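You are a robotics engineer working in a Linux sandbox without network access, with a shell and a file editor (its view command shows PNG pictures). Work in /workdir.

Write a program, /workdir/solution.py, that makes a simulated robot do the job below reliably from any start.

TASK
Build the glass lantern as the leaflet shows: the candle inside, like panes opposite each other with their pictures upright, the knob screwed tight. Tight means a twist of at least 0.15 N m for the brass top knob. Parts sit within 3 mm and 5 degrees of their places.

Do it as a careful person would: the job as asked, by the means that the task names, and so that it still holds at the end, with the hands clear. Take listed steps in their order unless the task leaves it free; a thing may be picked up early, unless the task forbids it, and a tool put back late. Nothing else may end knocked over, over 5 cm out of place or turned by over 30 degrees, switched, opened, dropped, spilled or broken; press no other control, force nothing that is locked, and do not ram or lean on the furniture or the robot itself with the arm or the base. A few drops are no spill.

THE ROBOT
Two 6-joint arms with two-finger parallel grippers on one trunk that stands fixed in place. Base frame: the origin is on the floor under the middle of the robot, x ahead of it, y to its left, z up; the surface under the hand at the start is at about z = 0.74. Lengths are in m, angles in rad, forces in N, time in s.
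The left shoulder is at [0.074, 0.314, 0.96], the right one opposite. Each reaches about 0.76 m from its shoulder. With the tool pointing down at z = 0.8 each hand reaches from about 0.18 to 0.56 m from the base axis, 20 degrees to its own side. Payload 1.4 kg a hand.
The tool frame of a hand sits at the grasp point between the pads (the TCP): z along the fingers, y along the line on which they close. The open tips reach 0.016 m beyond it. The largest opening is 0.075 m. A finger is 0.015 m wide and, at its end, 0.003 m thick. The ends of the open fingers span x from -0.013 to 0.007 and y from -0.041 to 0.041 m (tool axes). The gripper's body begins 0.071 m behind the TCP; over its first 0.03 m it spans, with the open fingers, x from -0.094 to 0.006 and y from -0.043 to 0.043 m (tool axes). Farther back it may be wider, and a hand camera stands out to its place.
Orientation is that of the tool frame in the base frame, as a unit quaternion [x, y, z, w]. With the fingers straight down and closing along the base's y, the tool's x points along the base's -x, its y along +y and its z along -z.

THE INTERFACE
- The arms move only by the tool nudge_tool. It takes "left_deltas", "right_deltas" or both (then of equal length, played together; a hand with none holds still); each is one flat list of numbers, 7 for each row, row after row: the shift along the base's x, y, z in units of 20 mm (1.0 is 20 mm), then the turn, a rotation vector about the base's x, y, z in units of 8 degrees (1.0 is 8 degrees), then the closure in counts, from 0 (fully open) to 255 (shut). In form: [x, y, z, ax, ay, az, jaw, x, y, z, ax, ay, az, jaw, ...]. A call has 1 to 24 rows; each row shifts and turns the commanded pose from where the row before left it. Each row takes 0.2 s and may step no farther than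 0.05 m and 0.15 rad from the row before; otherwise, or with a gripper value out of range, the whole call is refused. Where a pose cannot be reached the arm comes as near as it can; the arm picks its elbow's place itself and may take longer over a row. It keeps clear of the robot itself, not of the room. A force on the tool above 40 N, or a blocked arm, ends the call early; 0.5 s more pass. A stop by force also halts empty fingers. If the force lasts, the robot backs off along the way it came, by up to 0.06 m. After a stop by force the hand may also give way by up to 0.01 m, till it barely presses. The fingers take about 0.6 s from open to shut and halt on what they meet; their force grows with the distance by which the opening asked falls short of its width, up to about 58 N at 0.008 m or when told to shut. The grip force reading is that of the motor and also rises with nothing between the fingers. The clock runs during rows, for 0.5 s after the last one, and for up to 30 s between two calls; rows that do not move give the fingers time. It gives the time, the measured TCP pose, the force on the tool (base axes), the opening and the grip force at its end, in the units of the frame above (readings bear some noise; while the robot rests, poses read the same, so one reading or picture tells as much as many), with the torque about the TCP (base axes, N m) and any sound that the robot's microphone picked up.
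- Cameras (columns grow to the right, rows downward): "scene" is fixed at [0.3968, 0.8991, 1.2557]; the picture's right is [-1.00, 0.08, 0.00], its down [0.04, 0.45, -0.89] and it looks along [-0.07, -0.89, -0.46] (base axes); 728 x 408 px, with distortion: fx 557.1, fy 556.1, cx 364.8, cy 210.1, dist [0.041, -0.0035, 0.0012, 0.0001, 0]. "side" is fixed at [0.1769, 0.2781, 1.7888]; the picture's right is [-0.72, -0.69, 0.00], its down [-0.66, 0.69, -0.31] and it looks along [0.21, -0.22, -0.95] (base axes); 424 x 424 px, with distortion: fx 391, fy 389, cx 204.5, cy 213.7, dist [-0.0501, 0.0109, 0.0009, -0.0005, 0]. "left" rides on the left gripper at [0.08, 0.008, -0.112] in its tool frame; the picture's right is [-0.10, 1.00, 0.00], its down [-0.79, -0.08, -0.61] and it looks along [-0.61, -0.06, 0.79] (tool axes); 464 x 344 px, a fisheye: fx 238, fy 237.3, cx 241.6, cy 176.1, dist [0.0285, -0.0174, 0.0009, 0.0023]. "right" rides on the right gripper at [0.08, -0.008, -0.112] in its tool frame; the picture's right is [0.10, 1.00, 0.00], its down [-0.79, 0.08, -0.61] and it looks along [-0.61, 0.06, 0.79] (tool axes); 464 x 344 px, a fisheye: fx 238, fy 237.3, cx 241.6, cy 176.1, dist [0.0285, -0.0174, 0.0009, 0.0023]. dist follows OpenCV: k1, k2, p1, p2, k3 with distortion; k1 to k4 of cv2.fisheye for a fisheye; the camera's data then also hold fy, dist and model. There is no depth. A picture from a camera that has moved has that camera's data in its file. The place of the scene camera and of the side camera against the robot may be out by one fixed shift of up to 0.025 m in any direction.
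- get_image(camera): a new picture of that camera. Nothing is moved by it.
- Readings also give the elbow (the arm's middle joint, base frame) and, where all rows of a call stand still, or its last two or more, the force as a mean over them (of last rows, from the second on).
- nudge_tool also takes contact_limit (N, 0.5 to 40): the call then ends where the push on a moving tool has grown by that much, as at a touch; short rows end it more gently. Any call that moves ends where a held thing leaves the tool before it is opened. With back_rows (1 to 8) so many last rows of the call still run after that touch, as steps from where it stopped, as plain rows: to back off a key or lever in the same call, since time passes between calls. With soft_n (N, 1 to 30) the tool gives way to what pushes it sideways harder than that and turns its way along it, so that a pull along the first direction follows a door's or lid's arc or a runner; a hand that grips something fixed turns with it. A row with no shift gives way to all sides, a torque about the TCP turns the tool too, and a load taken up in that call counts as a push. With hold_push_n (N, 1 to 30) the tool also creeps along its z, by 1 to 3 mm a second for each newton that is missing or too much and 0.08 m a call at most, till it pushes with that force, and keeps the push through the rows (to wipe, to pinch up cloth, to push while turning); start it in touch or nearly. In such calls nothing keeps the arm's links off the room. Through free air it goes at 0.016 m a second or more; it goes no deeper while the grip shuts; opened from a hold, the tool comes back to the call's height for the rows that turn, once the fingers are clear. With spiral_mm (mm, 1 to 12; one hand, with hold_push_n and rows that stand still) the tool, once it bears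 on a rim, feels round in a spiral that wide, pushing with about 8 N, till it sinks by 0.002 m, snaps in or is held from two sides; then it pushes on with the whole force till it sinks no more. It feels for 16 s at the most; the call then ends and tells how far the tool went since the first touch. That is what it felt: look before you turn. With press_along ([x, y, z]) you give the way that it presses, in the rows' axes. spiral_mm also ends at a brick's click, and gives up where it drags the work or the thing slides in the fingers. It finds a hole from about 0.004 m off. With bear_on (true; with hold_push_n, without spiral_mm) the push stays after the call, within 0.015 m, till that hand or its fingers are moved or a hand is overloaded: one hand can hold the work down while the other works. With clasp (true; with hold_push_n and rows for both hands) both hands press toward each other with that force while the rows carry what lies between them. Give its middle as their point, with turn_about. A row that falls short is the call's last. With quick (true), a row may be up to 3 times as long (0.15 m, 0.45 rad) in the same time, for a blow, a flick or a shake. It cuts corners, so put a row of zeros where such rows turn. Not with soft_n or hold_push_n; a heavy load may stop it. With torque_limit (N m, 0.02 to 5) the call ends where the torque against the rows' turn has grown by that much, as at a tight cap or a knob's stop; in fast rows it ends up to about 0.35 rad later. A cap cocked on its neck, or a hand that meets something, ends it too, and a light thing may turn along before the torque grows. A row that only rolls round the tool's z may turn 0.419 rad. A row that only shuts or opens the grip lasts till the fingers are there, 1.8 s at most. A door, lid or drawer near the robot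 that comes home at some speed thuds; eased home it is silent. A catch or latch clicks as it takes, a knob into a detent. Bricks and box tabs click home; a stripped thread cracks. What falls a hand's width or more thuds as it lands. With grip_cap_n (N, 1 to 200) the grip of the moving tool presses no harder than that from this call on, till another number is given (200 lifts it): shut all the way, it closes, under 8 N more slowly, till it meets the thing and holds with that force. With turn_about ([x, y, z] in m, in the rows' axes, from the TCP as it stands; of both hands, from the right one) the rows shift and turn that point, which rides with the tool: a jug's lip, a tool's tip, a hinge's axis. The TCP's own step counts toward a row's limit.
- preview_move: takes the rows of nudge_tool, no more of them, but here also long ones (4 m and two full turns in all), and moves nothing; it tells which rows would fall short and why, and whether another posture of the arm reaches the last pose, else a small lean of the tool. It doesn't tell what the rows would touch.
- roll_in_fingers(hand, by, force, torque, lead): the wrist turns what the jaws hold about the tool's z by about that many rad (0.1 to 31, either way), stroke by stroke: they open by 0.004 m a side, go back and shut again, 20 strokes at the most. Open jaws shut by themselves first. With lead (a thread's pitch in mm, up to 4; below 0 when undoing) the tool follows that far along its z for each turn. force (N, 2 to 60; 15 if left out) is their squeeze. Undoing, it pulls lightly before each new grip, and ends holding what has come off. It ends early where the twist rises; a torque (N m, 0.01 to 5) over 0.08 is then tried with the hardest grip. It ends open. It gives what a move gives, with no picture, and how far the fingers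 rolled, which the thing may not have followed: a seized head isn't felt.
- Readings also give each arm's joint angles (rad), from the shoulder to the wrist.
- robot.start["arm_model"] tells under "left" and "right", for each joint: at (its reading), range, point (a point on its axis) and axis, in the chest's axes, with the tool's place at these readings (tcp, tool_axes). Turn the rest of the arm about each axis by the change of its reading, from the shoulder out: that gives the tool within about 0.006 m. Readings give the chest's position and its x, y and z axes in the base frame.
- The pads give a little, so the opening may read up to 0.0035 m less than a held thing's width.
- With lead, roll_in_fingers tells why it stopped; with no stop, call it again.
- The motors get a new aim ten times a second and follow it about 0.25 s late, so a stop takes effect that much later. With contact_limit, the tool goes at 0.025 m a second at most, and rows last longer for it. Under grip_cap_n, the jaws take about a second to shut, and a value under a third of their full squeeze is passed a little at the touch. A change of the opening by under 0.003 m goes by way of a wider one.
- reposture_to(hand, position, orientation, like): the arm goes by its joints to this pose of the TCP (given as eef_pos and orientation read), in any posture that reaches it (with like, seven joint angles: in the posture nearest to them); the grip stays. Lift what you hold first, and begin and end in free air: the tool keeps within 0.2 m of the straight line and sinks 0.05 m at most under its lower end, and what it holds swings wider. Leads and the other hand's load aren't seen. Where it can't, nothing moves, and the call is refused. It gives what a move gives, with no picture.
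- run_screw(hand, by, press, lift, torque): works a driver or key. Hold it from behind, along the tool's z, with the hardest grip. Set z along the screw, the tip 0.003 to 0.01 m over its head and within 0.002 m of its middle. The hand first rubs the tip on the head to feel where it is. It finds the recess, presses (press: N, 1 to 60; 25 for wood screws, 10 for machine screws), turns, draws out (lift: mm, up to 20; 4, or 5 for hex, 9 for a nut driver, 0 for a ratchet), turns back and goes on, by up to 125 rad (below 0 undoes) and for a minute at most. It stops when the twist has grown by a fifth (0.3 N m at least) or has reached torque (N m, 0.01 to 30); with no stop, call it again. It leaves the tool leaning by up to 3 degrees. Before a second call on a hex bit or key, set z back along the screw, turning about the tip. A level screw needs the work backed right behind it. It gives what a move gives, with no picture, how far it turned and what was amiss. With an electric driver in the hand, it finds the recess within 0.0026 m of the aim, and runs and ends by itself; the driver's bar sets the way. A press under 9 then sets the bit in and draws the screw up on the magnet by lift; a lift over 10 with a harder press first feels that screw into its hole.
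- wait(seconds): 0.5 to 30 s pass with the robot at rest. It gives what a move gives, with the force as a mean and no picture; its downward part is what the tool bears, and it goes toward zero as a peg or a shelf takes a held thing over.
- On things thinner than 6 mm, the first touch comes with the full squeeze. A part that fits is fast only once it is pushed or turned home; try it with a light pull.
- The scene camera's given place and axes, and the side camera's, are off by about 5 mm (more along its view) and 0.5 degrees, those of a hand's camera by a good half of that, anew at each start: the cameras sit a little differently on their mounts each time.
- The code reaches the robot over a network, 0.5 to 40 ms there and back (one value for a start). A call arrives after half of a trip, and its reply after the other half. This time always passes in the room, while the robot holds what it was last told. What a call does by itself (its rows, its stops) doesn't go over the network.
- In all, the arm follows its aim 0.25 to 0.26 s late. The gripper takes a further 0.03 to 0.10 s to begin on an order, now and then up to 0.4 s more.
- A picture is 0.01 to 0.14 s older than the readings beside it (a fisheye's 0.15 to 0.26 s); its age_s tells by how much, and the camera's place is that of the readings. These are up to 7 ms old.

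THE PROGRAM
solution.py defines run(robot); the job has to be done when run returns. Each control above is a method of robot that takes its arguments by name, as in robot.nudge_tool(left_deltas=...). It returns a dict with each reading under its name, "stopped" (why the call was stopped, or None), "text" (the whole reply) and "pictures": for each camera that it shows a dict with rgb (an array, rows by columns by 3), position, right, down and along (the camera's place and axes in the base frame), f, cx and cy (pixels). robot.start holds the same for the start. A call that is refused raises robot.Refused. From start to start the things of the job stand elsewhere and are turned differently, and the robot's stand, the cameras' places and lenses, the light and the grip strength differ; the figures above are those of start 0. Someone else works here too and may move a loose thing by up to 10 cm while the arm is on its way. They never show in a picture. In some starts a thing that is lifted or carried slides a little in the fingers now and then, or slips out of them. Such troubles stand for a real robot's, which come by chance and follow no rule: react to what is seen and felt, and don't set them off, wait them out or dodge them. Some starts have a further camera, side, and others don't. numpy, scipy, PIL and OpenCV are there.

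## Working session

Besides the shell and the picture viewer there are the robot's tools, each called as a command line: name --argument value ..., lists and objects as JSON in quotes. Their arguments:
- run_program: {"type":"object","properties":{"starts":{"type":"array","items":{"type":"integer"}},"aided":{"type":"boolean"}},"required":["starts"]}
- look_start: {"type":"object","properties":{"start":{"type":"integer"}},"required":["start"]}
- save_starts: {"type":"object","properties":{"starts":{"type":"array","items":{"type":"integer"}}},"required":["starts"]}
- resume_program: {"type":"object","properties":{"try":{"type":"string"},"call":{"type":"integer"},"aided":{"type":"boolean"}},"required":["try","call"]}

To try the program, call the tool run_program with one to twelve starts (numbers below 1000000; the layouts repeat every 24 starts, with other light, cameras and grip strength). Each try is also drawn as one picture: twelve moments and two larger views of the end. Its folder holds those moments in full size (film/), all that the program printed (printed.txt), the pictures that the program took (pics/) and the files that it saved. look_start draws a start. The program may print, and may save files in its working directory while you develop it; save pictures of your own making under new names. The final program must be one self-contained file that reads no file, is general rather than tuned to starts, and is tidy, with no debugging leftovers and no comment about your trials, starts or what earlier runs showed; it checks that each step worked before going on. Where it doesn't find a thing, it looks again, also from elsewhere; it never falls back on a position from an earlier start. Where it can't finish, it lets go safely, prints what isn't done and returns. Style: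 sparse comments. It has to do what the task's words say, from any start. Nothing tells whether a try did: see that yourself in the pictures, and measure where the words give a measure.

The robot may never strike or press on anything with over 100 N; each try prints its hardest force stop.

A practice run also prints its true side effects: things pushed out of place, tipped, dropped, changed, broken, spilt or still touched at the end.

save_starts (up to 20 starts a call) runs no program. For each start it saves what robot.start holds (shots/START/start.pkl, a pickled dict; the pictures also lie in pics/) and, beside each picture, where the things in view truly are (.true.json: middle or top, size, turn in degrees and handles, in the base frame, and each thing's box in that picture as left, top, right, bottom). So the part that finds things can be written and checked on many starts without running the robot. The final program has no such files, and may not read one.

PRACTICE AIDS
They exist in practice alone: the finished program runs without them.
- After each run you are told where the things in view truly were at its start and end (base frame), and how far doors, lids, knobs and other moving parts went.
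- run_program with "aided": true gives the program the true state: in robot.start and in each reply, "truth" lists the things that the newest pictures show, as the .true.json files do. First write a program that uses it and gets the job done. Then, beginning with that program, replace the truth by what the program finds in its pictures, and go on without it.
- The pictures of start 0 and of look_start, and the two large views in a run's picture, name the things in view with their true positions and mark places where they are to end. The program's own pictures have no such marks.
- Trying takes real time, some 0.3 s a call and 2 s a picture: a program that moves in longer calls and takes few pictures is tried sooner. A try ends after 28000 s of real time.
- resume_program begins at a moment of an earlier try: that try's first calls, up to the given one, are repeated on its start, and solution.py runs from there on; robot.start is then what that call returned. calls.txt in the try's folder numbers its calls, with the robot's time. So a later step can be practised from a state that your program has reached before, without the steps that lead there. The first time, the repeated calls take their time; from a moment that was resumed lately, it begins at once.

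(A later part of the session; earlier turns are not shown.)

```bash
cd /workdir; cat src/c_view.py src/d_arm.py
```

```text
# ---------------------------------------------------------------- pictures

# Ranges of hue (degrees), saturation and brightness, as logarithms against the table's colour.
COLOURS = {
    'dark': [((-10, 37), (0.09, 0.5), (-2.6, -0.45)), ((-10, 55), (0.09, 0.7), (-2.6, -1.2))],
    'wood': [((44, 58), (0.33, 0.58), (-1.5, -0.25)), ((42, 58), (0.33, 0.7), (-2.0, -0.9))],
    'board': [((48, 80), (0.19, 0.32), (-0.7, 0.5))],
    'copper': [((29, 50), (0.5, 1.1), (-1.6, 0.4))],
    'brass': [((62, 90), (0.42, 2.0), (-1.8, 0.6))],
    'wax': [((35, 100), (0.035, 0.16), (-0.1, 0.7)), ((48, 100), (0.05, 0.18), (-0.6, 0.7))],
    'orange': [((-20, 47), (0.48, 1.2), (-1.4, 0.1)), ((-50, 45), (0.12, 1.2), (-2.4, -0.9))],
    'green': [((92, 230), (0.12, 1.0), (-1.4, 0.1)), ((75, 260), (0.06, 1.0), (-2.4, -0.8))],
    'table': [((-180, 360), (-1, 0.035), (-0.6, 0.3))],
}


def within(value, limits, soft):
    return np.clip(np.minimum(value - limits[0], limits[1] - value) / soft + 1, 0, 1)


def chroma(rgb):
    level = np.log(cv2.GaussianBlur(rgb.astype(np.float32), (0, 0), 0.7) + 12)
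    return level[..., :2] - level[..., 1:], level[..., 1]


def hidden(points, eye, things, blockers=()):
    """Which points the things, or further (solids, pose, growth) triples, hide from the eye."""
    result, rays = np.zeros(len(points), bool), unit(points - eye)
    for solids, T, grow in list(blockers) + [(thing.shape.solids, thing.pose, 5e-4) for thing in things]:
        back = inv(T)
        for solid in solids:
            towards = apply(T, solid.centre) - eye
            near = ~result & (rays @ towards > np.sqrt(max(0, towards @ towards - (solid.radius + 2 * grow) ** 2)) - 1e-9)
            near |= norm(towards) < solid.radius + 2 * grow
            if near.any():
                result[near] |= solid.hides(apply(back, points[near]), apply(back, eye), grow)
    return result


class View:
    """A hand camera's picture, with the camera's pose in the base frame."""

    def __init__(self, picture, arm):
        self.rgb, self.arm, self.q, self.opening = picture['rgb'], arm, arm.q, arm.opening
        self.focal, self.centre = np.array([picture['f'], picture['fy']]), np.array([picture['cx'], picture['cy']])
        self.dist = np.r_[np.array(picture['dist'])[::-1], 1]
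        self.masks = {}
        self.place()

    def place(self):
        self.tool = self.arm.tool(self.q)
        self.pose = self.tool @ twist(self.arm.errors[12:18]) @ self.arm.mount
        self.eye = self.pose[:3, 3]
        self.blockers = [(FINGERS[s], self.tool @ shift(0, s * self.opening / 2, 0), 8e-4) for s in (-1, 1)]
        self.blockers.append(([BODY], self.tool, 0.006))

    def light(self):
        return cv2.GaussianBlur(((self.rgb / 128) ** 2.1 * 128).astype(np.float32), (0, 0), 0.6)

    def tones(self):
        cast, level = chroma(self.rgb)
        cast = (cast - self.arm.tint) * (self.rgb.min(2) < 245)[..., None]
        saturation = norm(cast, axis=2)
        table = level[(saturation < 0.02) & (level > np.log(120))]
        level = level - (np.percentile(table, 65) if len(table) > 2000 else np.log(200))
        clipped = (self.rgb[..., 0] > 249) & (level < cast[..., 1] - 0.03)
        saturation[clipped] = np.maximum(saturation[clipped], 0.22)
        return np.degrees(np.arctan2(cast[..., 1], cast[..., 0]) + 1.5) % 360 - np.degrees(1.5), saturation, level

    def mask(self, colour):
        """How well each pixel fits the colour, from 0 to 1."""
        if colour not in self.masks:
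            hue, saturation, level = self.tones
            fits = [within(hue, a, 5) * within(saturation, b, 0.015 + 0.1 * saturation) * within(level, c, 0.2) for a, b, c in COLOURS[colour]]
            self.masks[colour] = mask = np.max(fits, 0).astype(np.float32)
            if colour in ('brass', 'copper', 'orange', 'green'):  # highlights and pictures belong to them
                outlines = cv2.findContours((mask > 0.5).astype(np.uint8), cv2.RETR_EXTERNAL, cv2.CHAIN_APPROX_SIMPLE)[0]
                cv2.drawContours(mask, outlines, -1, 1.0, cv2.FILLED)
        return self.masks[colour]

    def project(self, points):
        p = (points - self.eye) @ self.pose[:3, :3]
        r = np.hypot(p[..., 0], p[..., 1]) + 1e-12
        angle = np.arctan2(r, p[..., 2])
        bent = angle * np.polyval(self.dist, np.minimum(angle ** 2, 2.0))
        return p[..., :2] * (bent / r)[..., None] * self.focal + self.centre

    def sees(self, points, others=()):
        """Which points lie in the picture and are hidden neither by the hand nor by the other things."""
        size = np.array(self.rgb.shape[1::-1])
        off = self.project(points) - size / 2
        seen = (abs(off) < size / 2 - 4).all(1) & (norm(off, axis=1) < 245)
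        seen[seen] = ~hidden(points[seen], self.eye, others, self.blockers)
        return seen

    @staticmethod
    def sample(image, uv, mode=cv2.INTER_LINEAR):
        uv = uv.astype(np.float32)
        return cv2.remap(image, uv[..., 0], uv[..., 1], mode, borderMode=cv2.BORDER_REPLICATE)

    def edge_near(self, uv, normals, reach, colour, outline):
        """Offset along each (outward) normal to the most likely edge, and how much that edge counts."""
        steps = np.arange(-int(reach) - 4, int(reach) + 4.01, 0.5)
        line = uv[:, None] + steps[None, :, None] * normals[:, None]
        along = normals[:, None, ::-1] * [1, -1]
        profile = sum(self.sample(self.light, line + a * along, cv2.INTER_CUBIC) for a in (-1, 0, 1)) / 3
        slope = norm(profile[:, 4:-2] - profile[:, 2:-4], axis=2)
        before, here, after = slope[:, :-2], slope[:, 1:-1], slope[:, 2:]
        offset = steps[4:-4] + 0.25 * (before - after) / np.minimum(before - 2 * here + after, -1e-6)
        strength = here / np.sqrt(profile[:, 4:-4].mean(2).clip(0) + 25)
        strength = np.minimum(strength, 1.5) * (here > before) * (here >= after) * (strength > 0.25)
        if colour:
            fits = self.sample(self.mask(colour), line)
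            inner, outer = np.maximum(fits[:, :-8], fits[:, 2:-6]), fits[:, 8:]
            strength *= (0.15 + 0.85 * inner) * np.where(outline[:, None], 1 - 0.6 * outer, 0.1 + 0.9 * outer)
        best = np.arange(len(uv)), (strength * np.exp(-0.5 * (offset / reach) ** 2)).argmax(1)
        return np.where(strength[best] > 0, offset[best], 0), np.minimum(strength[best], 1)

    def edge_terms(self, shape, T, reach, others=()):
        """Edge offsets in pixels, their weights and their slopes against a twist of T."""
        points, directions, out = shape.contour(apply(inv(T), self.eye))
        seen = self.sees(apply(T, points), others) & (out.any(1) | (reach < 4) | (shape.colour is None))
        points, directions, out = points[seen], directions[seen], out[seen]
        if len(points) < 12:
            return np.zeros(0), np.zeros(0), np.zeros((0, 6))
        uv = self.project(apply(T, points))
        slopes = np.stack([self.project(apply(T, points + 1e-5 * axis)) - uv for axis in np.eye(3)], 2) / 1e-5
        normals = unit(np.einsum('nij,nj->ni', slopes, directions)[:, ::-1] * [1, -1])
        slopes = np.einsum('ni,nij->nj', normals, slopes)
        sign = np.where((slopes * out).sum(1) < 0, -1, 1)[:, None]
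        found = self.edge_near(uv, normals * sign, reach, shape.colour, out.any(1))
        return *found, sign * np.c_[slopes, np.cross(points, slopes)]

    def fill(self, shape, T, shifts, others=()):
        """For each shift of the shape: how well its colour fills it and stops at its outline, and how much of it shows."""
        eye = apply(inv(T), self.eye)
        skin, (points, _, out) = shape.surface(eye), shape.contour(eye)
        halo = (points + out * 3 * norm(eye) / self.focal[0])[out.any(1)]
        parts = []
        for points in (skin[::len(skin) // 50 + 1], halo[::len(halo) // 40 + 1]):
            points = apply(T, points) + shifts[:, None]
            seen = self.sees(points.reshape(-1, 3), others).reshape(points.shape[:2])
            fits = self.sample(self.mask(shape.colour), self.project(points))
            parts += [(fits * seen).sum(1) / (seen.sum(1) + 1e-6), seen.mean(1)]
        return parts[0] - 0.7 * parts[2], np.minimum(parts[1], parts[3])


def table_tint(views):
    """The table's colour cast in one camera: the commonest nearly grey cast on the table's plane."""
    spots, casts = np.array(list(itertools.product(np.arange(0.3, 0.62, 0.01), np.arange(-0.6, 0.6, 0.01), [TABLE]))), []
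    for view in views:
        u, v = view.project(spots[view.sees(spots)]).astype(int).T
        casts.append(chroma(view.rgb)[0][v, u][(view.rgb[v, u].max(1) < 250) & (view.rgb[v, u].min(1) > 90)])
    casts, tint = np.vstack(casts), np.array([-0.02, 0.05])
    for width in (0.08, 0.05, 0.03, 0.02):
        tint = np.median(np.vstack([tint, casts[norm(casts - tint, axis=1) < width]]), 0)
    return tint


class Fit:
    """A shape's pose fitted to the edges in some views, held to a start pose within the given spread."""

    def __init__(self, views, shape, start, spread, reach=4, others=(), seed=None):
        prior = np.diag(1 / np.array(spread) ** 2)
        self.pose = start if seed is None else seed
        self.info, self.match, self.count, self.spread = np.zeros((6, 6)), 0.0, 0, np.array(spread)
        for width in [w for w in (12, 8, 6, 5, 4, 4, 2.5, 2, 1.5, 1, 1) if w <= reach]:
            terms = [view.edge_terms(shape, self.pose, width, others) for view in views]
            offset, strength, J = (np.concatenate(part) for part in zip(*terms))
            if strength.sum() < 3:
                self.match = 0.0
                return
            weight = strength * min(1, 80 / strength.sum()) / 0.4 ** 2
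            away, step = untwist(inv(start) @ self.pose), np.zeros(6)
            for _ in range(3):
                trust = weight / (1 + ((offset - J @ step) / (0.45 * width)) ** 2)
                self.info = J.T @ (J * trust[:, None])
                step = np.linalg.solve(self.info + prior, J.T @ (trust * offset) - prior @ away)
            self.pose = self.pose @ twist(step)
            self.match = np.mean(np.minimum(2.5 * strength, 1) * np.exp(-0.5 * ((offset - J @ step) / 0.7) ** 2))
            self.count = len(offset)
        self.spread = np.sqrt(np.diag(np.linalg.inv(self.info + prior)))


# ---------------------------------------------------------------- arms

FINGER = [(0.016, -0.011, 0.003), (-0.0085, -0.025, 0.0065), (-0.023, -0.035, 0.012), (-0.05, -0.053, 0.023)]
FINGERS = {side: [Solid([(x, side * y, z) for z, far, thick in part for x in (far, 0.007) for y in (0, thick)])
                  for part in (FINGER[:2], FINGER[1:] + [(-0.066, -0.066, 0.023)])] for side in (-1, 1)}
BODY = Solid(corners((-0.094, -0.046, -0.16), (0.01, 0.046, -0.066)))
CAMERA = Solid(corners((0.06, -0.03, -0.145), (0.11, 0.03, -0.1)))
FULL_OPENING = 0.075
JOINT_DRAG = np.array([2, 3.8, 3.2, 2, 2.5, 2.2]) * 1e-3

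# What the motors do not read: joint offsets, sag per N m, the camera's twist about the TCP, the whole arm's twist.
USUAL_ERRORS = np.array([0, 0, 0, 0, 0, 0, 0, 1.1, -0.5, 10, 19, 25, 0, 0, 0, 0, -2.5, 0, 0, 0, 2, 0, -19, 0]) * 1e-3
ERROR_SPREAD = np.array([8, 9, 7, 50, 30, 40, 1, 0.4, 0.5, 5, 6, 20, 0.5, 0.6, 0.5, 4, 3.5, 10, 1.2, 1.5, 1, 2.5, 3.5, 1]) * 1e-3


FINGER_RIND = {side: np.vstack([low.rind(0.005), high.rind(0.01)]) for side, (low, high) in FINGERS.items()}
HAND_RIND = np.vstack([BODY.rind(0.016), CAMERA.rind(0.014)])


def finger_outline(opening):
    shape = Shape(None, 1)
    strokes = [((7.5, 2.5, 11), (7.5, 5.7, -7.5), 8), ((7.5, 10.7, -23), (7.5, 19.8, -45), 8), ((7.5, 22.5, -53), (7.5, 22.3, -64), 4),
               ((-13.1, 0, 8), (-37.9, 0, -30), 14), ((7.5, 0.8, 12.9), (7.5, 2.2, 12.9), 2)]
    for side, (a, b, count) in itertools.product((-1, 1), strokes):
        a, b = ((np.array(p) / 1000 + opening / 2 * Y) * [1, side, 1] for p in (a, b))
        shape.line(a, b, X, step=norm(a - b) / count)
    return shape


class Arm:
    """One arm: its calibration, its motions in true poses, and its camera."""

    def __init__(self, robot, name):
        self.robot, self.name, self.side = robot, name, 1 if name == 'left' else -1
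        self.set_errors(USUAL_ERRORS)
        self.read(robot.start)
        self.aim, self.way, self.bias, self.parked = self.q, np.zeros(6), np.zeros(6), False
        self.jaw, self.held, self.grip, self.match, self.tint = FULL_OPENING, None, None, 0, np.zeros(2)
        picture = robot.start['pictures'][name]
        axes = Rotation.from_matrix(np.c_[picture['right'], picture['down'], picture['along']]).as_matrix()
        self.mount = inv(chain(self.side, self.q)[2]) @ pose(axes, picture['position'])

    def read(self, reply):
        self.q = np.delete(reply[self.name + '_joint angles'], 2)
        self.opening = reply[self.name + '_opening']
        self.force, self.torque = np.array(reply[self.name + '_ft_force']), np.array(reply[self.name + '_ft_torque'])

    def set_errors(self, errors):
        self.errors, self.middle = errors, np.array([0.33, 0.3 * self.side, 0.88])
        self.home = joints_for(self.side, pose(DOWN, self.middle)) + errors[:6]
        self.frame = shift(*self.middle) @ twist(errors[18:]) @ shift(*-chain(self.side, self.home)[2][:3, 3])

    def true(self, q):
        return q + self.errors[:6] + self.errors[6:12] * sag_torques(self.side, q)

    def tool(self, q=None):
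        return self.frame @ chain(self.side, self.true(self.q if q is None else q))[2]

    def solve(self, T):
        """The joint readings at which the tool truly has this pose."""
        q = joints_for(self.side, inv(self.frame) @ T) - self.errors[:6]
        return q if leeway(q) < -0.1 else 2 * q + self.errors[:6] - self.true(q)

    def send(self, aims, **options):
        """Runs through joint aims; tells whether all of them were carried out."""
        closure = float(np.clip(255 * (1 - self.jaw / FULL_OPENING), 0, 255))
        for first in range(0, len(aims), 24):
            rows, last = [], chain(self.side, self.aim)[2]
            for self.aim in aims[first:first + 24]:
                T = chain(self.side, self.aim)[2]
                rows += [*(T - last)[:3, 3] / 0.02, *rotvec(T[:3, :3] @ last[:3, :3].T) / rad(8), closure]
                last = T
            reply = self.robot.nudge_tool(**{self.name + '_deltas': [float(v) for v in rows]}, **options)
            self.read(reply)
            if self.held:
                self.held.pose = self.tool() @ self.grip
            if reply['stopped'] or 'out of reach' in reply['text']:
                self.resume()
                return False
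        return True

    def resume(self):
        """Takes up the command from where the arm stands, after the robot has dropped it."""
        self.aim, self.way = self.q, np.zeros(6)

    def follow(self, path, loaded=False, rest=2, **options):
        """Follows joint readings, leading each joint by its friction. In contact (loaded) the free-air bias is kept."""
        if not loaded:
            self.bias = self.aim - self.q - self.way * JOINT_DRAG
        aims, last = [], self.aim - self.bias - self.way * JOINT_DRAG
        for q in path:
            moved = abs(q - last) > 7e-4
            self.way, last = np.where(moved, np.sign(q - last), self.way), np.where(moved, q, last)
            aims.append(np.clip(q + self.bias + self.way * JOINT_DRAG, LOWEST, HIGHEST))
        return self.send(aims + aims[-1:] * rest, **options)

    def commanded(self):
        return self.tool(self.aim - self.bias - self.way * JOINT_DRAG)

    def line(self, A, B, step):
        turn = norm(rotvec(A[:3, :3].T @ B[:3, :3]))
        count = int(max(norm((B - A)[:3, 3]) / step, turn / min(0.1, 6 * step))) + 1
        solved = [self.solve(blend(A, B, (k + 1) / count)) for k in range(count)]
        if min(map(leeway, solved)) < -0.03:
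            raise Trouble('a straight move is out of reach')
        return solved

    def slide(self, T, step=0.01, loaded=False, **options):
        return self.follow(self.line(self.commanded() if loaded else self.tool(), T, step), loaded, **options)

    def settle(self, T, within=0.001):
        for _ in range(4):
            off = untwist(inv(self.tool()) @ T)
            if norm(off[:3]) < within and norm(off[3:]) < 8 * within:
                break
            self.slide(T, rest=1)

    def set_jaw(self, opening, **options):
        self.jaw = opening
        self.send([self.aim] * 3, **options)

    def look(self):
        return View(self.robot.get_image(camera=self.name)['pictures'][self.name], self)

    def find_fingers(self, views):
        """Corrects the camera's place on the hand by where the fingers show."""
        offsets = []
        for view in views:
            view.blockers, shape = [], finger_outline(view.opening)
            fits = [Fit([view], shape, view.tool, [0.003] * 3 + [1e-5] * 3, 6, seed=view.tool @ shift(x, y, 0))
                    for x in (-0.004, 0, 0.004) for y in (-0.002, 0.002)]
            offsets.append((inv(view.tool) @ max(fits, key=lambda fit: fit.match).pose)[:3, 3])
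        self.mount = shift(*-np.median(offsets, 0)) @ self.mount
        for view in views:
            view.place()
```

```bash
cd /workdir; cat src/e_calib.py src/f_find.py
```

```text
# ---------------------------------------------------------------- calibration

class Calibration:
    """Least squares for both arms' errors and the poses of the things that they have sighted."""

    def __init__(self, arms):
        self.arms, self.marks, self.sightings = arms, [], []
        self.cov = np.diag(np.tile(ERROR_SPREAD, 2) ** 2)

    def terms(self, view, mark, seen, noise):
        """Error of one sighting, its slopes against all unknowns, and its covariance."""
        arm, W = view.arm, self.marks[mark][0]
        points, axes, tool = chain(arm.side, arm.true(view.q))
        back, tool = adjoint(inv(W)), arm.frame @ tool
        joints = adjoint(inv(W) @ arm.frame) @ np.c_[np.cross(points, axes), axes].T
        points, axes, home = chain(arm.side, arm.home)
        offsets = joints - back[:, :3] @ np.cross(axes, home[:3, 3] - points).T
        J, first = np.zeros((6, 48 + 6 * len(self.marks))), 24 * self.arms.index(arm)
        J[:, first:first + 24] = np.c_[offsets, joints * sag_torques(arm.side, view.q), back @ adjoint(tool), back @ adjoint(shift(*arm.middle))]
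        J[:, 48 + 6 * mark:54 + 6 * mark] = -np.eye(6)
        error = untwist(inv(W) @ tool @ twist(arm.errors[12:18]) @ arm.mount @ seen)
        return error, J, noise + 0.0012 ** 2 * joints @ joints.T

    def add(self, view, thing, fit):
        """Takes in a sighting; a thing that is not where it was counts as a new mark."""
        seen = inv(view.pose) @ fit.pose
        noise = np.linalg.inv(fit.info + 1e-2 * np.eye(6))
        if thing.mark is not None:
            turn = inv(fit.pose) @ aligned(fit.pose, self.marks[thing.mark][0], 4)
            seen, noise = seen @ turn, adjoint(inv(turn)) @ noise @ adjoint(inv(turn)).T
            error, J, cov = self.terms(view, thing.mark, seen, noise)
            if error @ np.linalg.solve(cov + J @ self.cov @ J.T + np.diag([1e-3] * 3 + [5e-3] * 3) ** 2, error) > 40:
                thing.mark = None
        if thing.mark is None:
            thing.mark = len(self.marks)
            self.marks.append([view.pose @ seen, thing.shape is PLINTH])
        self.sightings.append((view, thing.mark, seen, noise))
        for _ in range(2):
            self.improve()
        thing.pose = self.marks[thing.mark][0]

    def improve(self):
        H = np.diag(np.r_[np.tile(ERROR_SPREAD, 2) ** -2, np.ones(6 * len(self.marks))])
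        b = H @ np.r_[USUAL_ERRORS - self.arms[0].errors, USUAL_ERRORS - self.arms[1].errors, np.zeros(6 * len(self.marks))]
        for k, (W, on_table) in enumerate(self.marks):
            if on_table:
                index, weight = 48 + 6 * k + np.array([2, 3, 4]), np.array([0.0005, 0.002, 0.002]) ** -2
                H[index, index] += weight
                b[index] += weight * [TABLE - W[2, 3], -W[2, 1], W[2, 0]]
        for sighting in self.sightings:
            error, J, cov = self.terms(*sighting)
            weight = np.linalg.inv(cov)
            weight /= 1 + (error @ weight @ error / 30 if sighting is not self.sightings[-1] else 0)
            H += J.T @ weight @ J
            b -= J.T @ weight @ error
        self.cov = np.linalg.inv(H)
        step = self.cov @ b
        for arm, part in zip(self.arms, step[:48].reshape(2, 24)):
            arm.set_errors(arm.errors + part)
        for mark, part in zip(self.marks, step[48:].reshape(-1, 6)):
            mark[0] = mark[0] @ twist(part)


# ---------------------------------------------------------------- finding things

class Thing:
    def __init__(self, name, shape, T=None):
        self.name, self.shape, self.pose = name, shape, T
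        self.mark = self.seat = None

    @property
    def middle(self):
        return apply(self.pose, self.shape.middle)

    def distance(self, points):
        local = apply(inv(self.pose), np.atleast_2d(points))
        return np.min([solid.distance(local) for solid in self.shape.solids], 0)


def grid(half, step):
    line = np.arange(-round(half / step), round(half / step) + 1) * step
    return np.array(list(itertools.product(line, line, [0])))


def blobs(views, colour, height, size, count, depth=(0.15, 0.75)):
    """The places on a level plane where the views show the most distinct patches of this colour and size."""
    xs, ys = np.arange(*depth, 0.005), np.arange(-0.72, 0.7, 0.005)
    cells = np.stack(np.meshgrid(xs, ys, [height], indexing='ij'), -1).reshape(len(xs), len(ys), 3)
    total, weight = np.zeros((2, len(xs), len(ys)))
    for view in views:
        seen = view.sees(cells.reshape(-1, 3)).reshape(total.shape) / (0.3 + norm(cells - view.eye, axis=2)) ** 4
        total += seen * view.sample(view.mask(colour), view.project(cells))
        weight += seen
    inner, outer = (cv2.GaussianBlur(total, (0, 0), s) / (cv2.GaussianBlur(weight, (0, 0), s) + 1) for s in (60 * size, 160 * size))
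    contrast = inner - outer
    peaks = np.argwhere((contrast >= cv2.dilate(contrast, np.ones((5, 5)))) & (contrast > 0.04))
    return [cells[i, j] for i, j in sorted(peaks, key=lambda p: -contrast[tuple(p)])[:count]]


def filling(views, shape, T, shifts, others=()):
    scores, shown = np.moveaxis([view.fill(shape, T, shifts, others) for view in views], 1, 0)
    return (scores * shown).sum(0) / (shown.sum(0) + 0.1)


def showing(views, shape, T, count, others=(), least=0.5):
    """The views that show the shape best."""
    shown = [view.fill(shape, T, np.zeros((1, 3)), others)[1][0] for view in views]
    order = np.argsort([-part ** 2 / norm(view.eye - T[:3, 3]) for part, view in zip(shown, views)])
    return [views[i] for i in order[:count] if shown[i] > least]


def search(views, shape, guesses, half, spread, others=(), tries=2):
    """The best fit among some guesses, each of which may be off sideways by up to half."""
    found = []
    for T in guesses:
        for shifts in (grid(half, half / 4), grid(half / 4, half / 8)):
            scores = filling(views, shape, T, shifts, others)
            T = shift(*shifts[scores.argmax()]) @ T
        found.append((scores.max(), T))
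    fits = [Fit(views, shape, T, spread, 8, others) for _, T in sorted(found, key=lambda item: -item[0])[:tries]]
    for fit in fits:
        fit.fill = filling(views, shape, fit.pose, np.zeros((1, 3)), others)[0]
        fit.score = fit.match * max(fit.fill, 0)
    return max(fits, key=lambda fit: fit.score)


def yaws(place, foot):
    return [pose(rz(a), [*place[:2], foot]) for a in np.arange(6) * np.pi / 12]


def resting(shape, place, boards):
    """The ways in which a part may rest at a place: on the table, on a board, across its edge or on its side."""
    if shape.folds == 4:
        return yaws(place, TABLE + 0.012 * (shape is ROOF))
    board = min(boards, key=lambda board: board.distance(place)[0])
    local, half = apply(inv(board.pose), place)[:2], board.shape.bounds[1]
    beyond = abs(local) - half[:2]
    gap = norm(beyond.clip(0)) + min(beyond.max(), 0)
    way = np.sign(local) * (beyond.clip(0) if gap > 0 else beyond == beyond.max())
    (radius, _, height), foot = shape.bounds[1], shape.hull[shape.hull[:, 2] < 1e-4, 0].max()
    levels = [TABLE] * int(gap > foot - 0.008) + [TABLE + half[2]] * int(gap < 0.008)
    found = [shift(*place[:2], level) for level in levels]
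    if -0.008 < gap < foot + 0.012:
        tilt = np.arcsin(min(0.7, half[2] / (foot + np.clip(gap - 0.15 * height, 0, foot))))
        R = rz(heading(board.pose) + np.arctan2(way[1], way[0])) @ ry(tilt)
        found.append(pose(R, [*(place - R[:, 2] * height / 2)[:2], TABLE + foot * np.sin(tilt)]))
    if height > 1.5 * radius:
        level = TABLE + half[2] * (gap < 0) + radius
        found += [pose(rz(a) @ ry(np.pi / 2), [*place[:2], level]) @ shift(0, 0, -height / 2) for a in np.arange(12) * np.pi / 6]
    return found


def sight_slab(view, shape, place, half):
    """The plinth or the roof near a place, in a view whose pose is known only roughly."""
    return search([view], shape, resting(shape, place, ()), half, [0.02] * 3 + [0.1] * 3)


def find_part(views, shape, others, boards, depth):
    """The best fit of a part anywhere on the table, or None."""
    size, fits = 2 * shape.bounds[1][0], []
    places = blobs(views, shape.colour, TABLE + 0.02, size, 12, depth)
    for place in [p for p in places if all(thing.distance(p) > 0.004 for thing in others)][:4]:
        near = showing(views, shape, shift(*place[:2], TABLE + 0.006), 4, others)
        if near:
            spread = [0.004, 0.004, 0.002] + [0.1 if shape is ROOF else 0.03] * 2 + [0.1]
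            fits.append(search(near, shape, resting(shape, place, boards), 0.01 + 0.05 * size, spread, others, tries=3))
            if fits[-1].score > 0.45:
                break
    return max(fits, key=lambda fit: fit.score, default=None)


def find_boards(views):
    """The rack on the left and the plain board on the right."""
    found = []
    for shape, place in zip((RACK, BOARD), sorted(blobs(views, 'board', TABLE + 0.015, 0.25, 2), key=lambda p: -p[1])):
        T = shift(*place[:2], TABLE)
        near = showing(views, shape, T, 5, least=0.3)
        found.append(search(near, shape, [T @ pose(rz(a)) for a in rad([-6, 0, 6])], 0.06, [0.01, 0.01, 0.002, 0.003, 0.003, 0.05]))
    return found
```

```bash
cd /workdir; cat src/g_bench.py src/h_hands.py
```

```text
# ---------------------------------------------------------------- the bench

# Hand poses: the arm's inward swing, radius, height, and the hand's inward turn, outward tilt and roll (degrees).
SURVEY = [(-25, 0.28, 0.97, 0, -10, 0), (-15, 0.44, 0.96, 0, 20, 0), (0, 0.36, 0.96, 50, 0, 0), (15, 0.44, 0.96, 0, 20, 0),
          (20, 0.26, 0.97, 0, -10, 0), (42, 0.46, 0.96, 0, 25, 0), (45, 0.4, 0.96, -60, 10, -20), (50, 0.32, 0.96, 40, -10, 20)]
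PARKED = (-45, 0.2, 0.98, 0, 0, 0)
RACK_ROW = (-0.096, -0.032, 0.032, 0.096)


def spot(arm, swing, radius, height, turn, tilt, roll):
    a = -arm.side * rad(swing)
    R = rz(a - arm.side * rad(turn)) @ ry(-rad(tilt)) @ rx(arm.side * rad(roll)) @ DOWN
    return pose(R, [0.06 + radius * np.cos(a), 0.3 * arm.side + radius * np.sin(a), height])


def fixture(name, *bodies):
    shape = Shape(None, 1)
    shape.solids = [Solid(points) for points in bodies]
    return Thing(name, shape, np.eye(4))


class Hand:
    """Points that stand for a hand and what it holds, each with the room that it needs."""

    def __init__(self, jaw, shape=None, grip=None):
        fine = [FINGER_RIND[s] + s * jaw / 2 * Y for s in (-1, 1)] + ([apply(grip, shape.rind)] if shape else [])
        self.points = np.vstack(fine + [HAND_RIND])
        self.room = np.r_[np.zeros(sum(map(len, fine))), np.full(len(HAND_RIND), 0.005), np.full(4, 0.05)]


class Bench:
    """Both arms, what they know of the things on the table, and their ways among them."""

    def __init__(self, robot):
        self.robot, self.random = robot, np.random.default_rng(0)
        self.left, self.right = self.arms = Arm(robot, 'left'), Arm(robot, 'right')
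        self.calibration = Calibration(self.arms)
        self.things, self.boards = [], []
        self.fixtures = [fixture('trunk', corners((-0.3, -0.425, 0.79), (0.155, 0.425, 0.85)), corners((-0.2, -0.1, 0.8), (0.1, 0.1, 1.5)))]

    # ---- moving

    def limbs(self, arm, q):
        joints = apply(arm.frame, chain(arm.side, q + arm.errors[:6])[0])
        return np.array([joints[2] + t * (joints[3] - joints[2]) for t in (0.5, 0.75, 1)] + [joints[4]])

    def clearance(self, arm, q, hand, skip=None):
        """The least gap, up to 3 cm, between the arm at these joint readings and anything else."""
        points = np.vstack([apply(arm.tool(q), hand.points), self.limbs(arm, q)])
        least = min(0.03, (points[:, 2] - hand.room).min() - TABLE)
        low, high = points[:-4].min(0) - 0.04, points[:-4].max(0) + 0.04
        for thing in self.things + self.boards + self.fixtures:
            box = apply(thing.pose, thing.shape.hull)
            if thing not in (skip, arm.held) and (box.min(0) < high).all() and (box.max(0) > low).all():
                least = min(least, (thing.distance(points) - hand.room).min())
        other = self.arms[arm is self.left]
        if norm(other.tool()[:3, 3] - (low + high) / 2) < 0.5:
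            bulk = np.vstack([self.limbs(other, other.q), apply(other.tool(), np.array([[-0.05, 0, -0.11], [0.06, 0, -0.12], [0, 0, -0.03]]))])
            least = min(least, (norm(points[:, None] - bulk, axis=2).min(1) - hand.room).min() - 0.07)
        return least

    @staticmethod
    def steps(arm, a, b, stride):
        A, M, B = (chain(arm.side, q)[2] for q in (a, (a + b) / 2, b))
        length = norm((A - M)[:3, 3]) + norm((B - M)[:3, 3])
        count = int(max(length / stride, norm(b - a) / (3 * stride))) + 1
        return [a + (b - a) * (k + 1) / count for k in range(count)]

    def route(self, arm, goal):
        """Joint readings to pass through so that nothing is touched."""
        hand = Hand(max(arm.opening, arm.jaw), arm.held and arm.held.shape, arm.grip)
        ends = [(q, self.clearance(arm, q, hand) - 0.002) for q in (arm.q, goal)]

        def clear(q):
            return self.clearance(arm, q, hand) > min([0.02] + [gap + 0.04 * max(0, norm(q - end) - 0.04) for end, gap in ends])

        def free(a, b):
            steps = self.steps(arm, a, b, 0.012)
            return all(clear(steps[k]) for k in self.random.permutation(len(steps)))

        if free(arm.q, goal):
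            return [goal]
        trees = [[arm.q]], [[goal]]
        for k in range(600):
            own, other = trees[k % 2], trees[1 - k % 2]
            centre = arm.q + (goal - arm.q) * self.random.uniform() if k % 3 else own[0][0]
            q = np.clip(centre + self.random.normal(0, 0.12 + k / 1200, 6) - [0, 0.08, 0.08, -0.1, 0, 0], LOWEST + 0.05, HIGHEST - 0.05)
            nearest = min(own, key=lambda way: norm(way[-1] - q))
            if clear(q) and free(nearest[-1], q):
                own.append(nearest + [q])
                for way in sorted(other, key=lambda way: norm(way[-1] - q))[:2]:
                    if free(q, way[-1]):
                        way = (own[-1] + way[::-1])[::-1 if k % 2 else 1]
                        for i in range(len(way) - 2, 0, -1):
                            way = way[:i] + way[i + 1:] if free(way[i - 1], way[i + 1]) else way
                        return way[1:]
        raise Trouble('no free way for the %s arm' % arm.name)

    def travel(self, arm, T):
        goal = arm.solve(T)
        if leeway(goal) < -0.03:
            raise Trouble('out of reach for the %s arm' % arm.name)
        other = self.arms[arm is self.left]
        if not other.parked:
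            self.park(other)
        arm.parked, way = False, [arm.q] + self.route(arm, goal)
        path = []
        for a, b in zip(way, way[1:]):
            path += self.steps(arm, a, b, 0.02 if arm.held else 0.035) + [b]
        if not arm.follow(path, rest=1):
            raise Trouble('the %s arm was stopped on its way' % arm.name)

    def park(self, arm):
        other = self.arms[arm is self.left]
        was, other.parked = other.parked, True
        self.travel(arm, spot(arm, *PARKED))
        arm.parked, other.parked = True, was

    # ---- looking

    def others(self, thing):
        return [other for other in self.things + self.boards[:1] if other is not thing and norm(other.middle - thing.middle) < 0.3]

    def viewpoints(self, arm, thing, distance):
        """Hand poses that show the thing from about this distance, the best first."""
        hand, found = Hand(FULL_OPENING, arm.held and arm.held.shape, arm.grip), []
        points, ahead = apply(thing.pose, thing.shape.hull), np.array([0.08, 0, -0.112]) + distance * ry(rad(-22)) @ Z
        outward = np.arctan2(thing.middle[1] - 0.3 * arm.side, thing.middle[0] - 0.06)
        for turn, tilt in itertools.product((-90, -45, 0, 45, 90), (-15, 0, 15, 30, 45)):
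            R = rz(outward) @ ry(-rad(tilt)) @ rz(rad(turn)) @ DOWN
            T = pose(R, thing.middle - R @ ahead)
            q, eye = arm.solve(T), (T @ arm.mount)[:3, 3]
            if leeway(q) > 0.03 and self.clearance(arm, q, hand) > 0.02:
                found.append((hidden(points, eye, self.others(thing)).mean() + abs(tilt) / 400 + abs(turn) / 3000, T))
        return [T for _, T in sorted(found, key=lambda item: item[0])]

    def look_at(self, arm, thing, distance, count):
        """Pictures of the thing from different sides."""
        views, places = [], self.viewpoints(arm, thing, distance)
        while places and len(views) < count:
            arm.jaw = arm.jaw if arm.held else FULL_OPENING
            self.travel(arm, places[0])
            views.append(arm.look())
            places = [T for T in places if norm((T @ arm.mount)[:3, 3] - views[-1].eye) > 0.3 * distance]
        return views

    def set_plinth(self, T):
        self.plinth.pose = T
        for thing in self.things:
            if thing.seat is not None:
                thing.pose = T @ thing.seat

    def resight(self, thing, views, half=0.008):
        """Refits a loose thing near its known place; tells whether it is there."""
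        shape, others = thing.shape, self.others(thing)
        starts = [thing.pose] + (resting(shape, thing.middle, self.boards) if shape.folds > 4 else [])
        spread = [0.004, 0.004, 0.001, 0.03, 0.03, 0.05] if shape is not PLINTH else [0.004, 0.004, 0.001, 0.006, 0.006, 0.05]
        fit = search(views, shape, starts, half, spread, others, tries=3)
        if fit.score > 0.25:
            thing.pose = aligned(fit.pose, thing.pose, shape.folds)
        return fit.score > 0.25

    def sweep(self, arm):
        views = []
        for place in SURVEY:
            self.travel(arm, spot(arm, *place))
            views.append(arm.look())
        return views

    def survey(self):
        """Looks over the table with both hands, calibrates the arms on the plinth and the roof, and finds all parts."""
        self.park(self.right)
        views = self.sweep(self.left) + self.sweep(self.right)
        self.plinth, self.roof, sightings = Thing('plinth', PLINTH), Thing('roof', ROOF), []
        for arm in self.arms:
            own = [view for view in views if view.arm is arm]
            arm.find_fingers(own[:5])
            arm.tint = table_tint(own)
            for place in blobs(own, 'dark', TABLE + 0.024, 0.14, 3):
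                for view in showing(own, PLINTH, shift(*place[:2], TABLE), 5, least=0.7):
                    fits = [(sight_slab(view, thing.shape, place, 0.04), thing) for thing in (self.plinth, self.roof)]
                    fit, thing = max(fits, key=lambda item: item[0].match)
                    if fit.match > 0.78 and fit.count > 200:
                        sightings.append((view, thing, fit))
        for view, thing, fit in sorted(sightings, key=lambda item: (item[1] is self.roof, -item[2].match)):
            if thing.pose is None or norm((fit.pose - thing.pose)[:3, 3]) < 0.1:
                self.calibration.add(view, thing, fit)
        for view in views:
            view.place()
        self.boards = [Thing(name, shape, fit.pose) for name, shape, fit in zip(('rack', 'board'), (RACK, BOARD), find_boards(views))]
        rack = self.boards[0].pose
        self.posts = [Thing('post', POST, rack @ shift(x, -0.08, 0.018)) for x in RACK_ROW]
        self.panes = [Thing('pane', PANES[0], rack @ pose(ry(0.05) @ rz(np.pi / 2), [x, 0.04, 0.006])) for x in RACK_ROW]
        self.things = [self.plinth, self.roof] + self.posts + self.panes
        for pane in self.panes:
            near = showing(views, pane.shape, pane.pose, 3, self.others(pane), 0.2)
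            pane.shape = max(PANES, key=lambda shape: filling(near, shape, pane.pose, np.zeros((1, 3)), self.others(pane))[0])
        x, y = rack[0, 3], rack[1, 3] - 0.3
        self.depth = x - 0.21, x + 0.24
        wedge = [(x + dx, y + dy, z) for dx, z in ((0.19, TABLE), (0.39, TABLE), (0.39, 1.01)) for dy in (-0.25, 0.25)]
        self.fixtures.append(fixture('leaflet', wedge))
        for name, shape in (('cup', CUP), ('candle', CANDLE), ('cowl', COWL), ('knob', KNOB)):
            thing = Thing(name, shape, find_part(views, shape, self.things, self.boards, self.depth).pose)
            setattr(self, name, thing)
            self.things.append(thing)


# ---------------------------------------------------------------- handling

# Width in the jaws, height of the pads, the tool's x that lies on the part's axis, lowest level for the fingers,
# greatest pitch (degrees), squeeze, and how far above its seat the part first meets the lantern.
Hold = collections.namedtuple('Hold', 'width height x lowest pitch force entry')
HOLDS = {
    'plinth': Hold(0.044, 0.02, -0.002, 0.016, 30, 45, 0),
    'cup': Hold(0.052, 0.019, -0.002, 0.0138, 30, 25, 0.012),
    'candle': Hold(0.0404, 0.03, -0.002, 0.0235, 50, 15, 0.0205),
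    'post': Hold(0.018, 0.1, -0.002, 0, 40, 30, 0.011),
    'pane': Hold(0.003, 0.08, -0.01, 0, 40, 25, 0.131),
    'roof': Hold(0.04, 0.022, -0.002, 0.0145, 30, 45, 0.011),
    'cowl': Hold(0.056, 0.006, -0.002, 0.0015, 30, 25, 0.026),
    'knob': Hold(0.028, 0.0195, 0, 0.006, 50, 25, 0.01),
}
HOVER = 0.014
FINGER_PROFILE = np.array([(x, 0, z) for z, far, _ in FINGER for x in (far, 0.007)])
Plan = collections.namedtuple('Plan', 'cost arm grasp start end')


def up(height):
    return shift(0, 0, height)


def back(T, distance):
    return T @ shift(0, 0, -distance)


def grasps(thing, pitch):
    """Tool poses in the thing's frame, with the jaws closing along its y."""
    hold, R = HOLDS[thing.name], ry(rad(pitch)) @ DOWN
    p = hold.height * Z - R @ [hold.x, 0, 0.008]
    p[2] = max(p[2], hold.lowest - (FINGER_PROFILE @ R[2]).min())
    return [pose(R, p + y * Y) for y in ((-0.048, 0.048) if thing.shape is PLINTH else (0,))]


def jaws_for(thing, gap):
    return min(FULL_OPENING, HOLDS[thing.name].width + gap)


class Hands(Bench):
    """Picking parts up and putting them down, by sight."""

    def best_turn(self, arm, thing, T, grasp, rise):
        """The turn of the thing's pose T that suits the grasp best, and its cost."""
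        options, hand = [], Hand(jaws_for(thing, 0.016))
        for S in turns(thing.shape.folds):
            tool = T @ S @ grasp
            q = arm.solve(tool)
            slack = leeway(q)
            if slack > 0.02:
                slack = min(slack, leeway(arm.solve(up(rise) @ tool)), leeway(arm.solve(back(tool, 0.04))))
            if slack > 0.02:
                options.append((0.02 / slack + 0.05 * abs(q[5]) + 2 * abs(tool[2, 1]), T @ S, tool))
        best = np.inf, None
        for cost, U, tool in sorted(options, key=lambda item: item[0]):
            if cost + 0.2 < best[0] and self.clearance(arm, arm.solve(tool), hand, thing) > 0:
                gap = min(self.clearance(arm, arm.solve(P), hand, thing) for P in (up(0.01) @ tool, back(tool, 0.04)))
                if gap > 0.002 and cost + 0.002 / min(gap, 0.01) < best[0]:
                    best = cost + 0.002 / min(gap, 0.01), U
        return best

    def plan(self, thing, goal, rise, arms, steepest=None):
        """The best way for one arm to take the thing from where it is to the goal, or None."""
        best, steepest = Plan(np.inf, *[None] * 4), HOLDS[thing.name].pitch if steepest is None else steepest
        for pitch, arm in itertools.product(sorted(range(-steepest, steepest + 1, 10), key=abs), arms):
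            for grasp in grasps(thing, pitch) if abs(pitch) / 60 + 0.5 < best.cost else ():
                first, start = self.best_turn(arm, thing, thing.pose, grasp, 0.03)
                if first + abs(pitch) / 60 < best.cost:
                    last, end = self.best_turn(arm, thing, goal, grasp, rise)
                    best = min(best, Plan(first + last + abs(pitch) / 60, arm, grasp, start, end), key=lambda plan: plan.cost)
        return best if best.arm else None

    def pick(self, thing, plan):
        """Takes the thing as planned; returns False where it turns out to lie otherwise."""
        arm, hold, thing.pose = plan.arm, HOLDS[thing.name], plan.start
        arm.jaw, views = jaws_for(thing, 0.016), []
        distance = next(d for d in (0.07, 0.055, 0.04) if d < 0.05 or leeway(arm.solve(back(thing.pose @ plan.grasp, d))) > 0.02)
        self.travel(arm, back(thing.pose @ plan.grasp, distance))
        for distance in (0.03, 0):
            views.append(arm.look())
            if not self.resight(thing, views[-1:]):
                raise Trouble('the %s is not where it was' % thing.name)
            off = untwist(inv(plan.start) @ thing.pose)
            if norm(off[:3]) > 0.008 or norm(off[3:]) > 0.15:
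                return False
            tool = back(thing.pose @ plan.grasp, distance)
            if distance == 0:
                arm.slide(back(tool, 0.012), rest=1)
                arm.settle(back(tool, 0.012), 0.0015)
            arm.slide(tool, 0.01 if distance else 0.004)
        arm.settle(tool)
        arm.set_jaw(0, grip_cap_n=hold.force)
        arm.set_jaw(0)
        if not -0.0045 < arm.opening - hold.width < 0.003 or arm.opening < 4e-4:
            raise Trouble('the fingers missed the %s' % thing.name)
        off = untwist(inv(thing.pose) @ arm.tool() @ inv(plan.grasp)) * [1, 0, 1, 0, 1, 0]
        arm.held, arm.grip = thing, inv(twist(off) @ plan.grasp)
        if not arm.slide(up(0.03) @ arm.tool(), 0.005):
            raise Trouble('the %s could not be lifted' % thing.name)
        self.sight_held(arm.look(), True)
        return True

    def sight_held(self, view, doubt=False):
        """Refits the held part in the jaws, where it can slide and pitch but not leave their plane."""
        arm, thing = view.arm, view.arm.held
        start, others = view.tool @ arm.grip, self.others(thing)
        spread = [0.003, 3e-4, 0.002, 0.005, 0.05, 0.005]
        fits = [Fit([view], thing.shape, start, spread, 3, others)]
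        if doubt or fits[0].match < 0.7 * arm.match:
            seeds = [view.tool @ twist([x, 0, z, 0, a, 0]) @ arm.grip for x, z, a in
                     ((0, 0, 0), (0.003, 0, 0), (-0.003, 0, 0), (0, 0.004, 0), (0, 0, 0.06), (0, 0, -0.06))]
            fits += [Fit([view], thing.shape, start, spread, 8, others, seed) for seed in seeds]
        fit = max(fits, key=lambda fit: fit.match)
        arm.grip, arm.match, thing.pose = inv(view.tool) @ fit.pose, fit.match, fit.pose
        return fit

    def sight_lantern(self, view):
        fit = Fit([view], PLINTH, self.plinth.pose, [0.003, 0.003, 7e-4, 0.005, 0.005, 0.02], 5, self.others(self.plinth))
        if fit.match > 0.55:
            self.set_plinth(fit.pose)
        return fit

    def release(self, arm):
        thing, arm.held = arm.held, None
        arm.set_jaw(jaws_for(thing, 0.012))
        arm.slide(back(arm.tool(), 0.04), 0.008)

    def set_down(self, arm, goal):
        """Puts the held part down on a level surface."""
        self.travel(arm, up(0.025) @ goal @ inv(arm.grip))
        self.sight_held(arm.look())
        tool = goal @ inv(arm.grip)
        arm.slide(up(0.008) @ tool)
        arm.settle(up(0.008) @ tool)
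        arm.slide(up(-0.003) @ tool, 0.003)
        arm.held.pose = goal
        self.release(arm)

    def insert(self, arm, seat):
        """Lowers the held part into its seat, steering by what the hand's camera sees of both."""
        thing, entry = arm.held, HOLDS[arm.held.name].entry

        def goal(height):
            return self.plinth.pose @ up(height) @ seat @ inv(arm.grip)

        self.travel(arm, goal(entry + HOVER))
        for attempt in range(4):
            for k, height in enumerate((HOVER, 0.007, 0.005, 0.004, 0.004, 0.004)[min(attempt, 1):]):
                arm.slide(goal(entry + height), 0.005)
                arm.settle(goal(entry + height), 7e-4)
                view = arm.look()
                self.sight_held(view)
                self.sight_lantern(view)
                off = untwist(inv(self.plinth.pose @ seat) @ thing.pose)
                if k and norm(off[:2]) < 5e-4 and norm(off[3:]) < 0.015:
                    break
            arm.slide(goal(max(entry - 0.02, -0.004)), 0.002)
            short = (arm.tool() - goal(0))[2, 3]
            if entry > 0.03 and short < entry - 0.017:
                arm.slide(goal(-0.004), 0.004, loaded=True)
                short = (arm.tool() - goal(0))[2, 3]
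            if short < 0.002:
                return
            arm.slide(up(0.006) @ arm.tool(), 0.003, loaded=True)
        raise Trouble('the %s would not go in' % thing.name)
```

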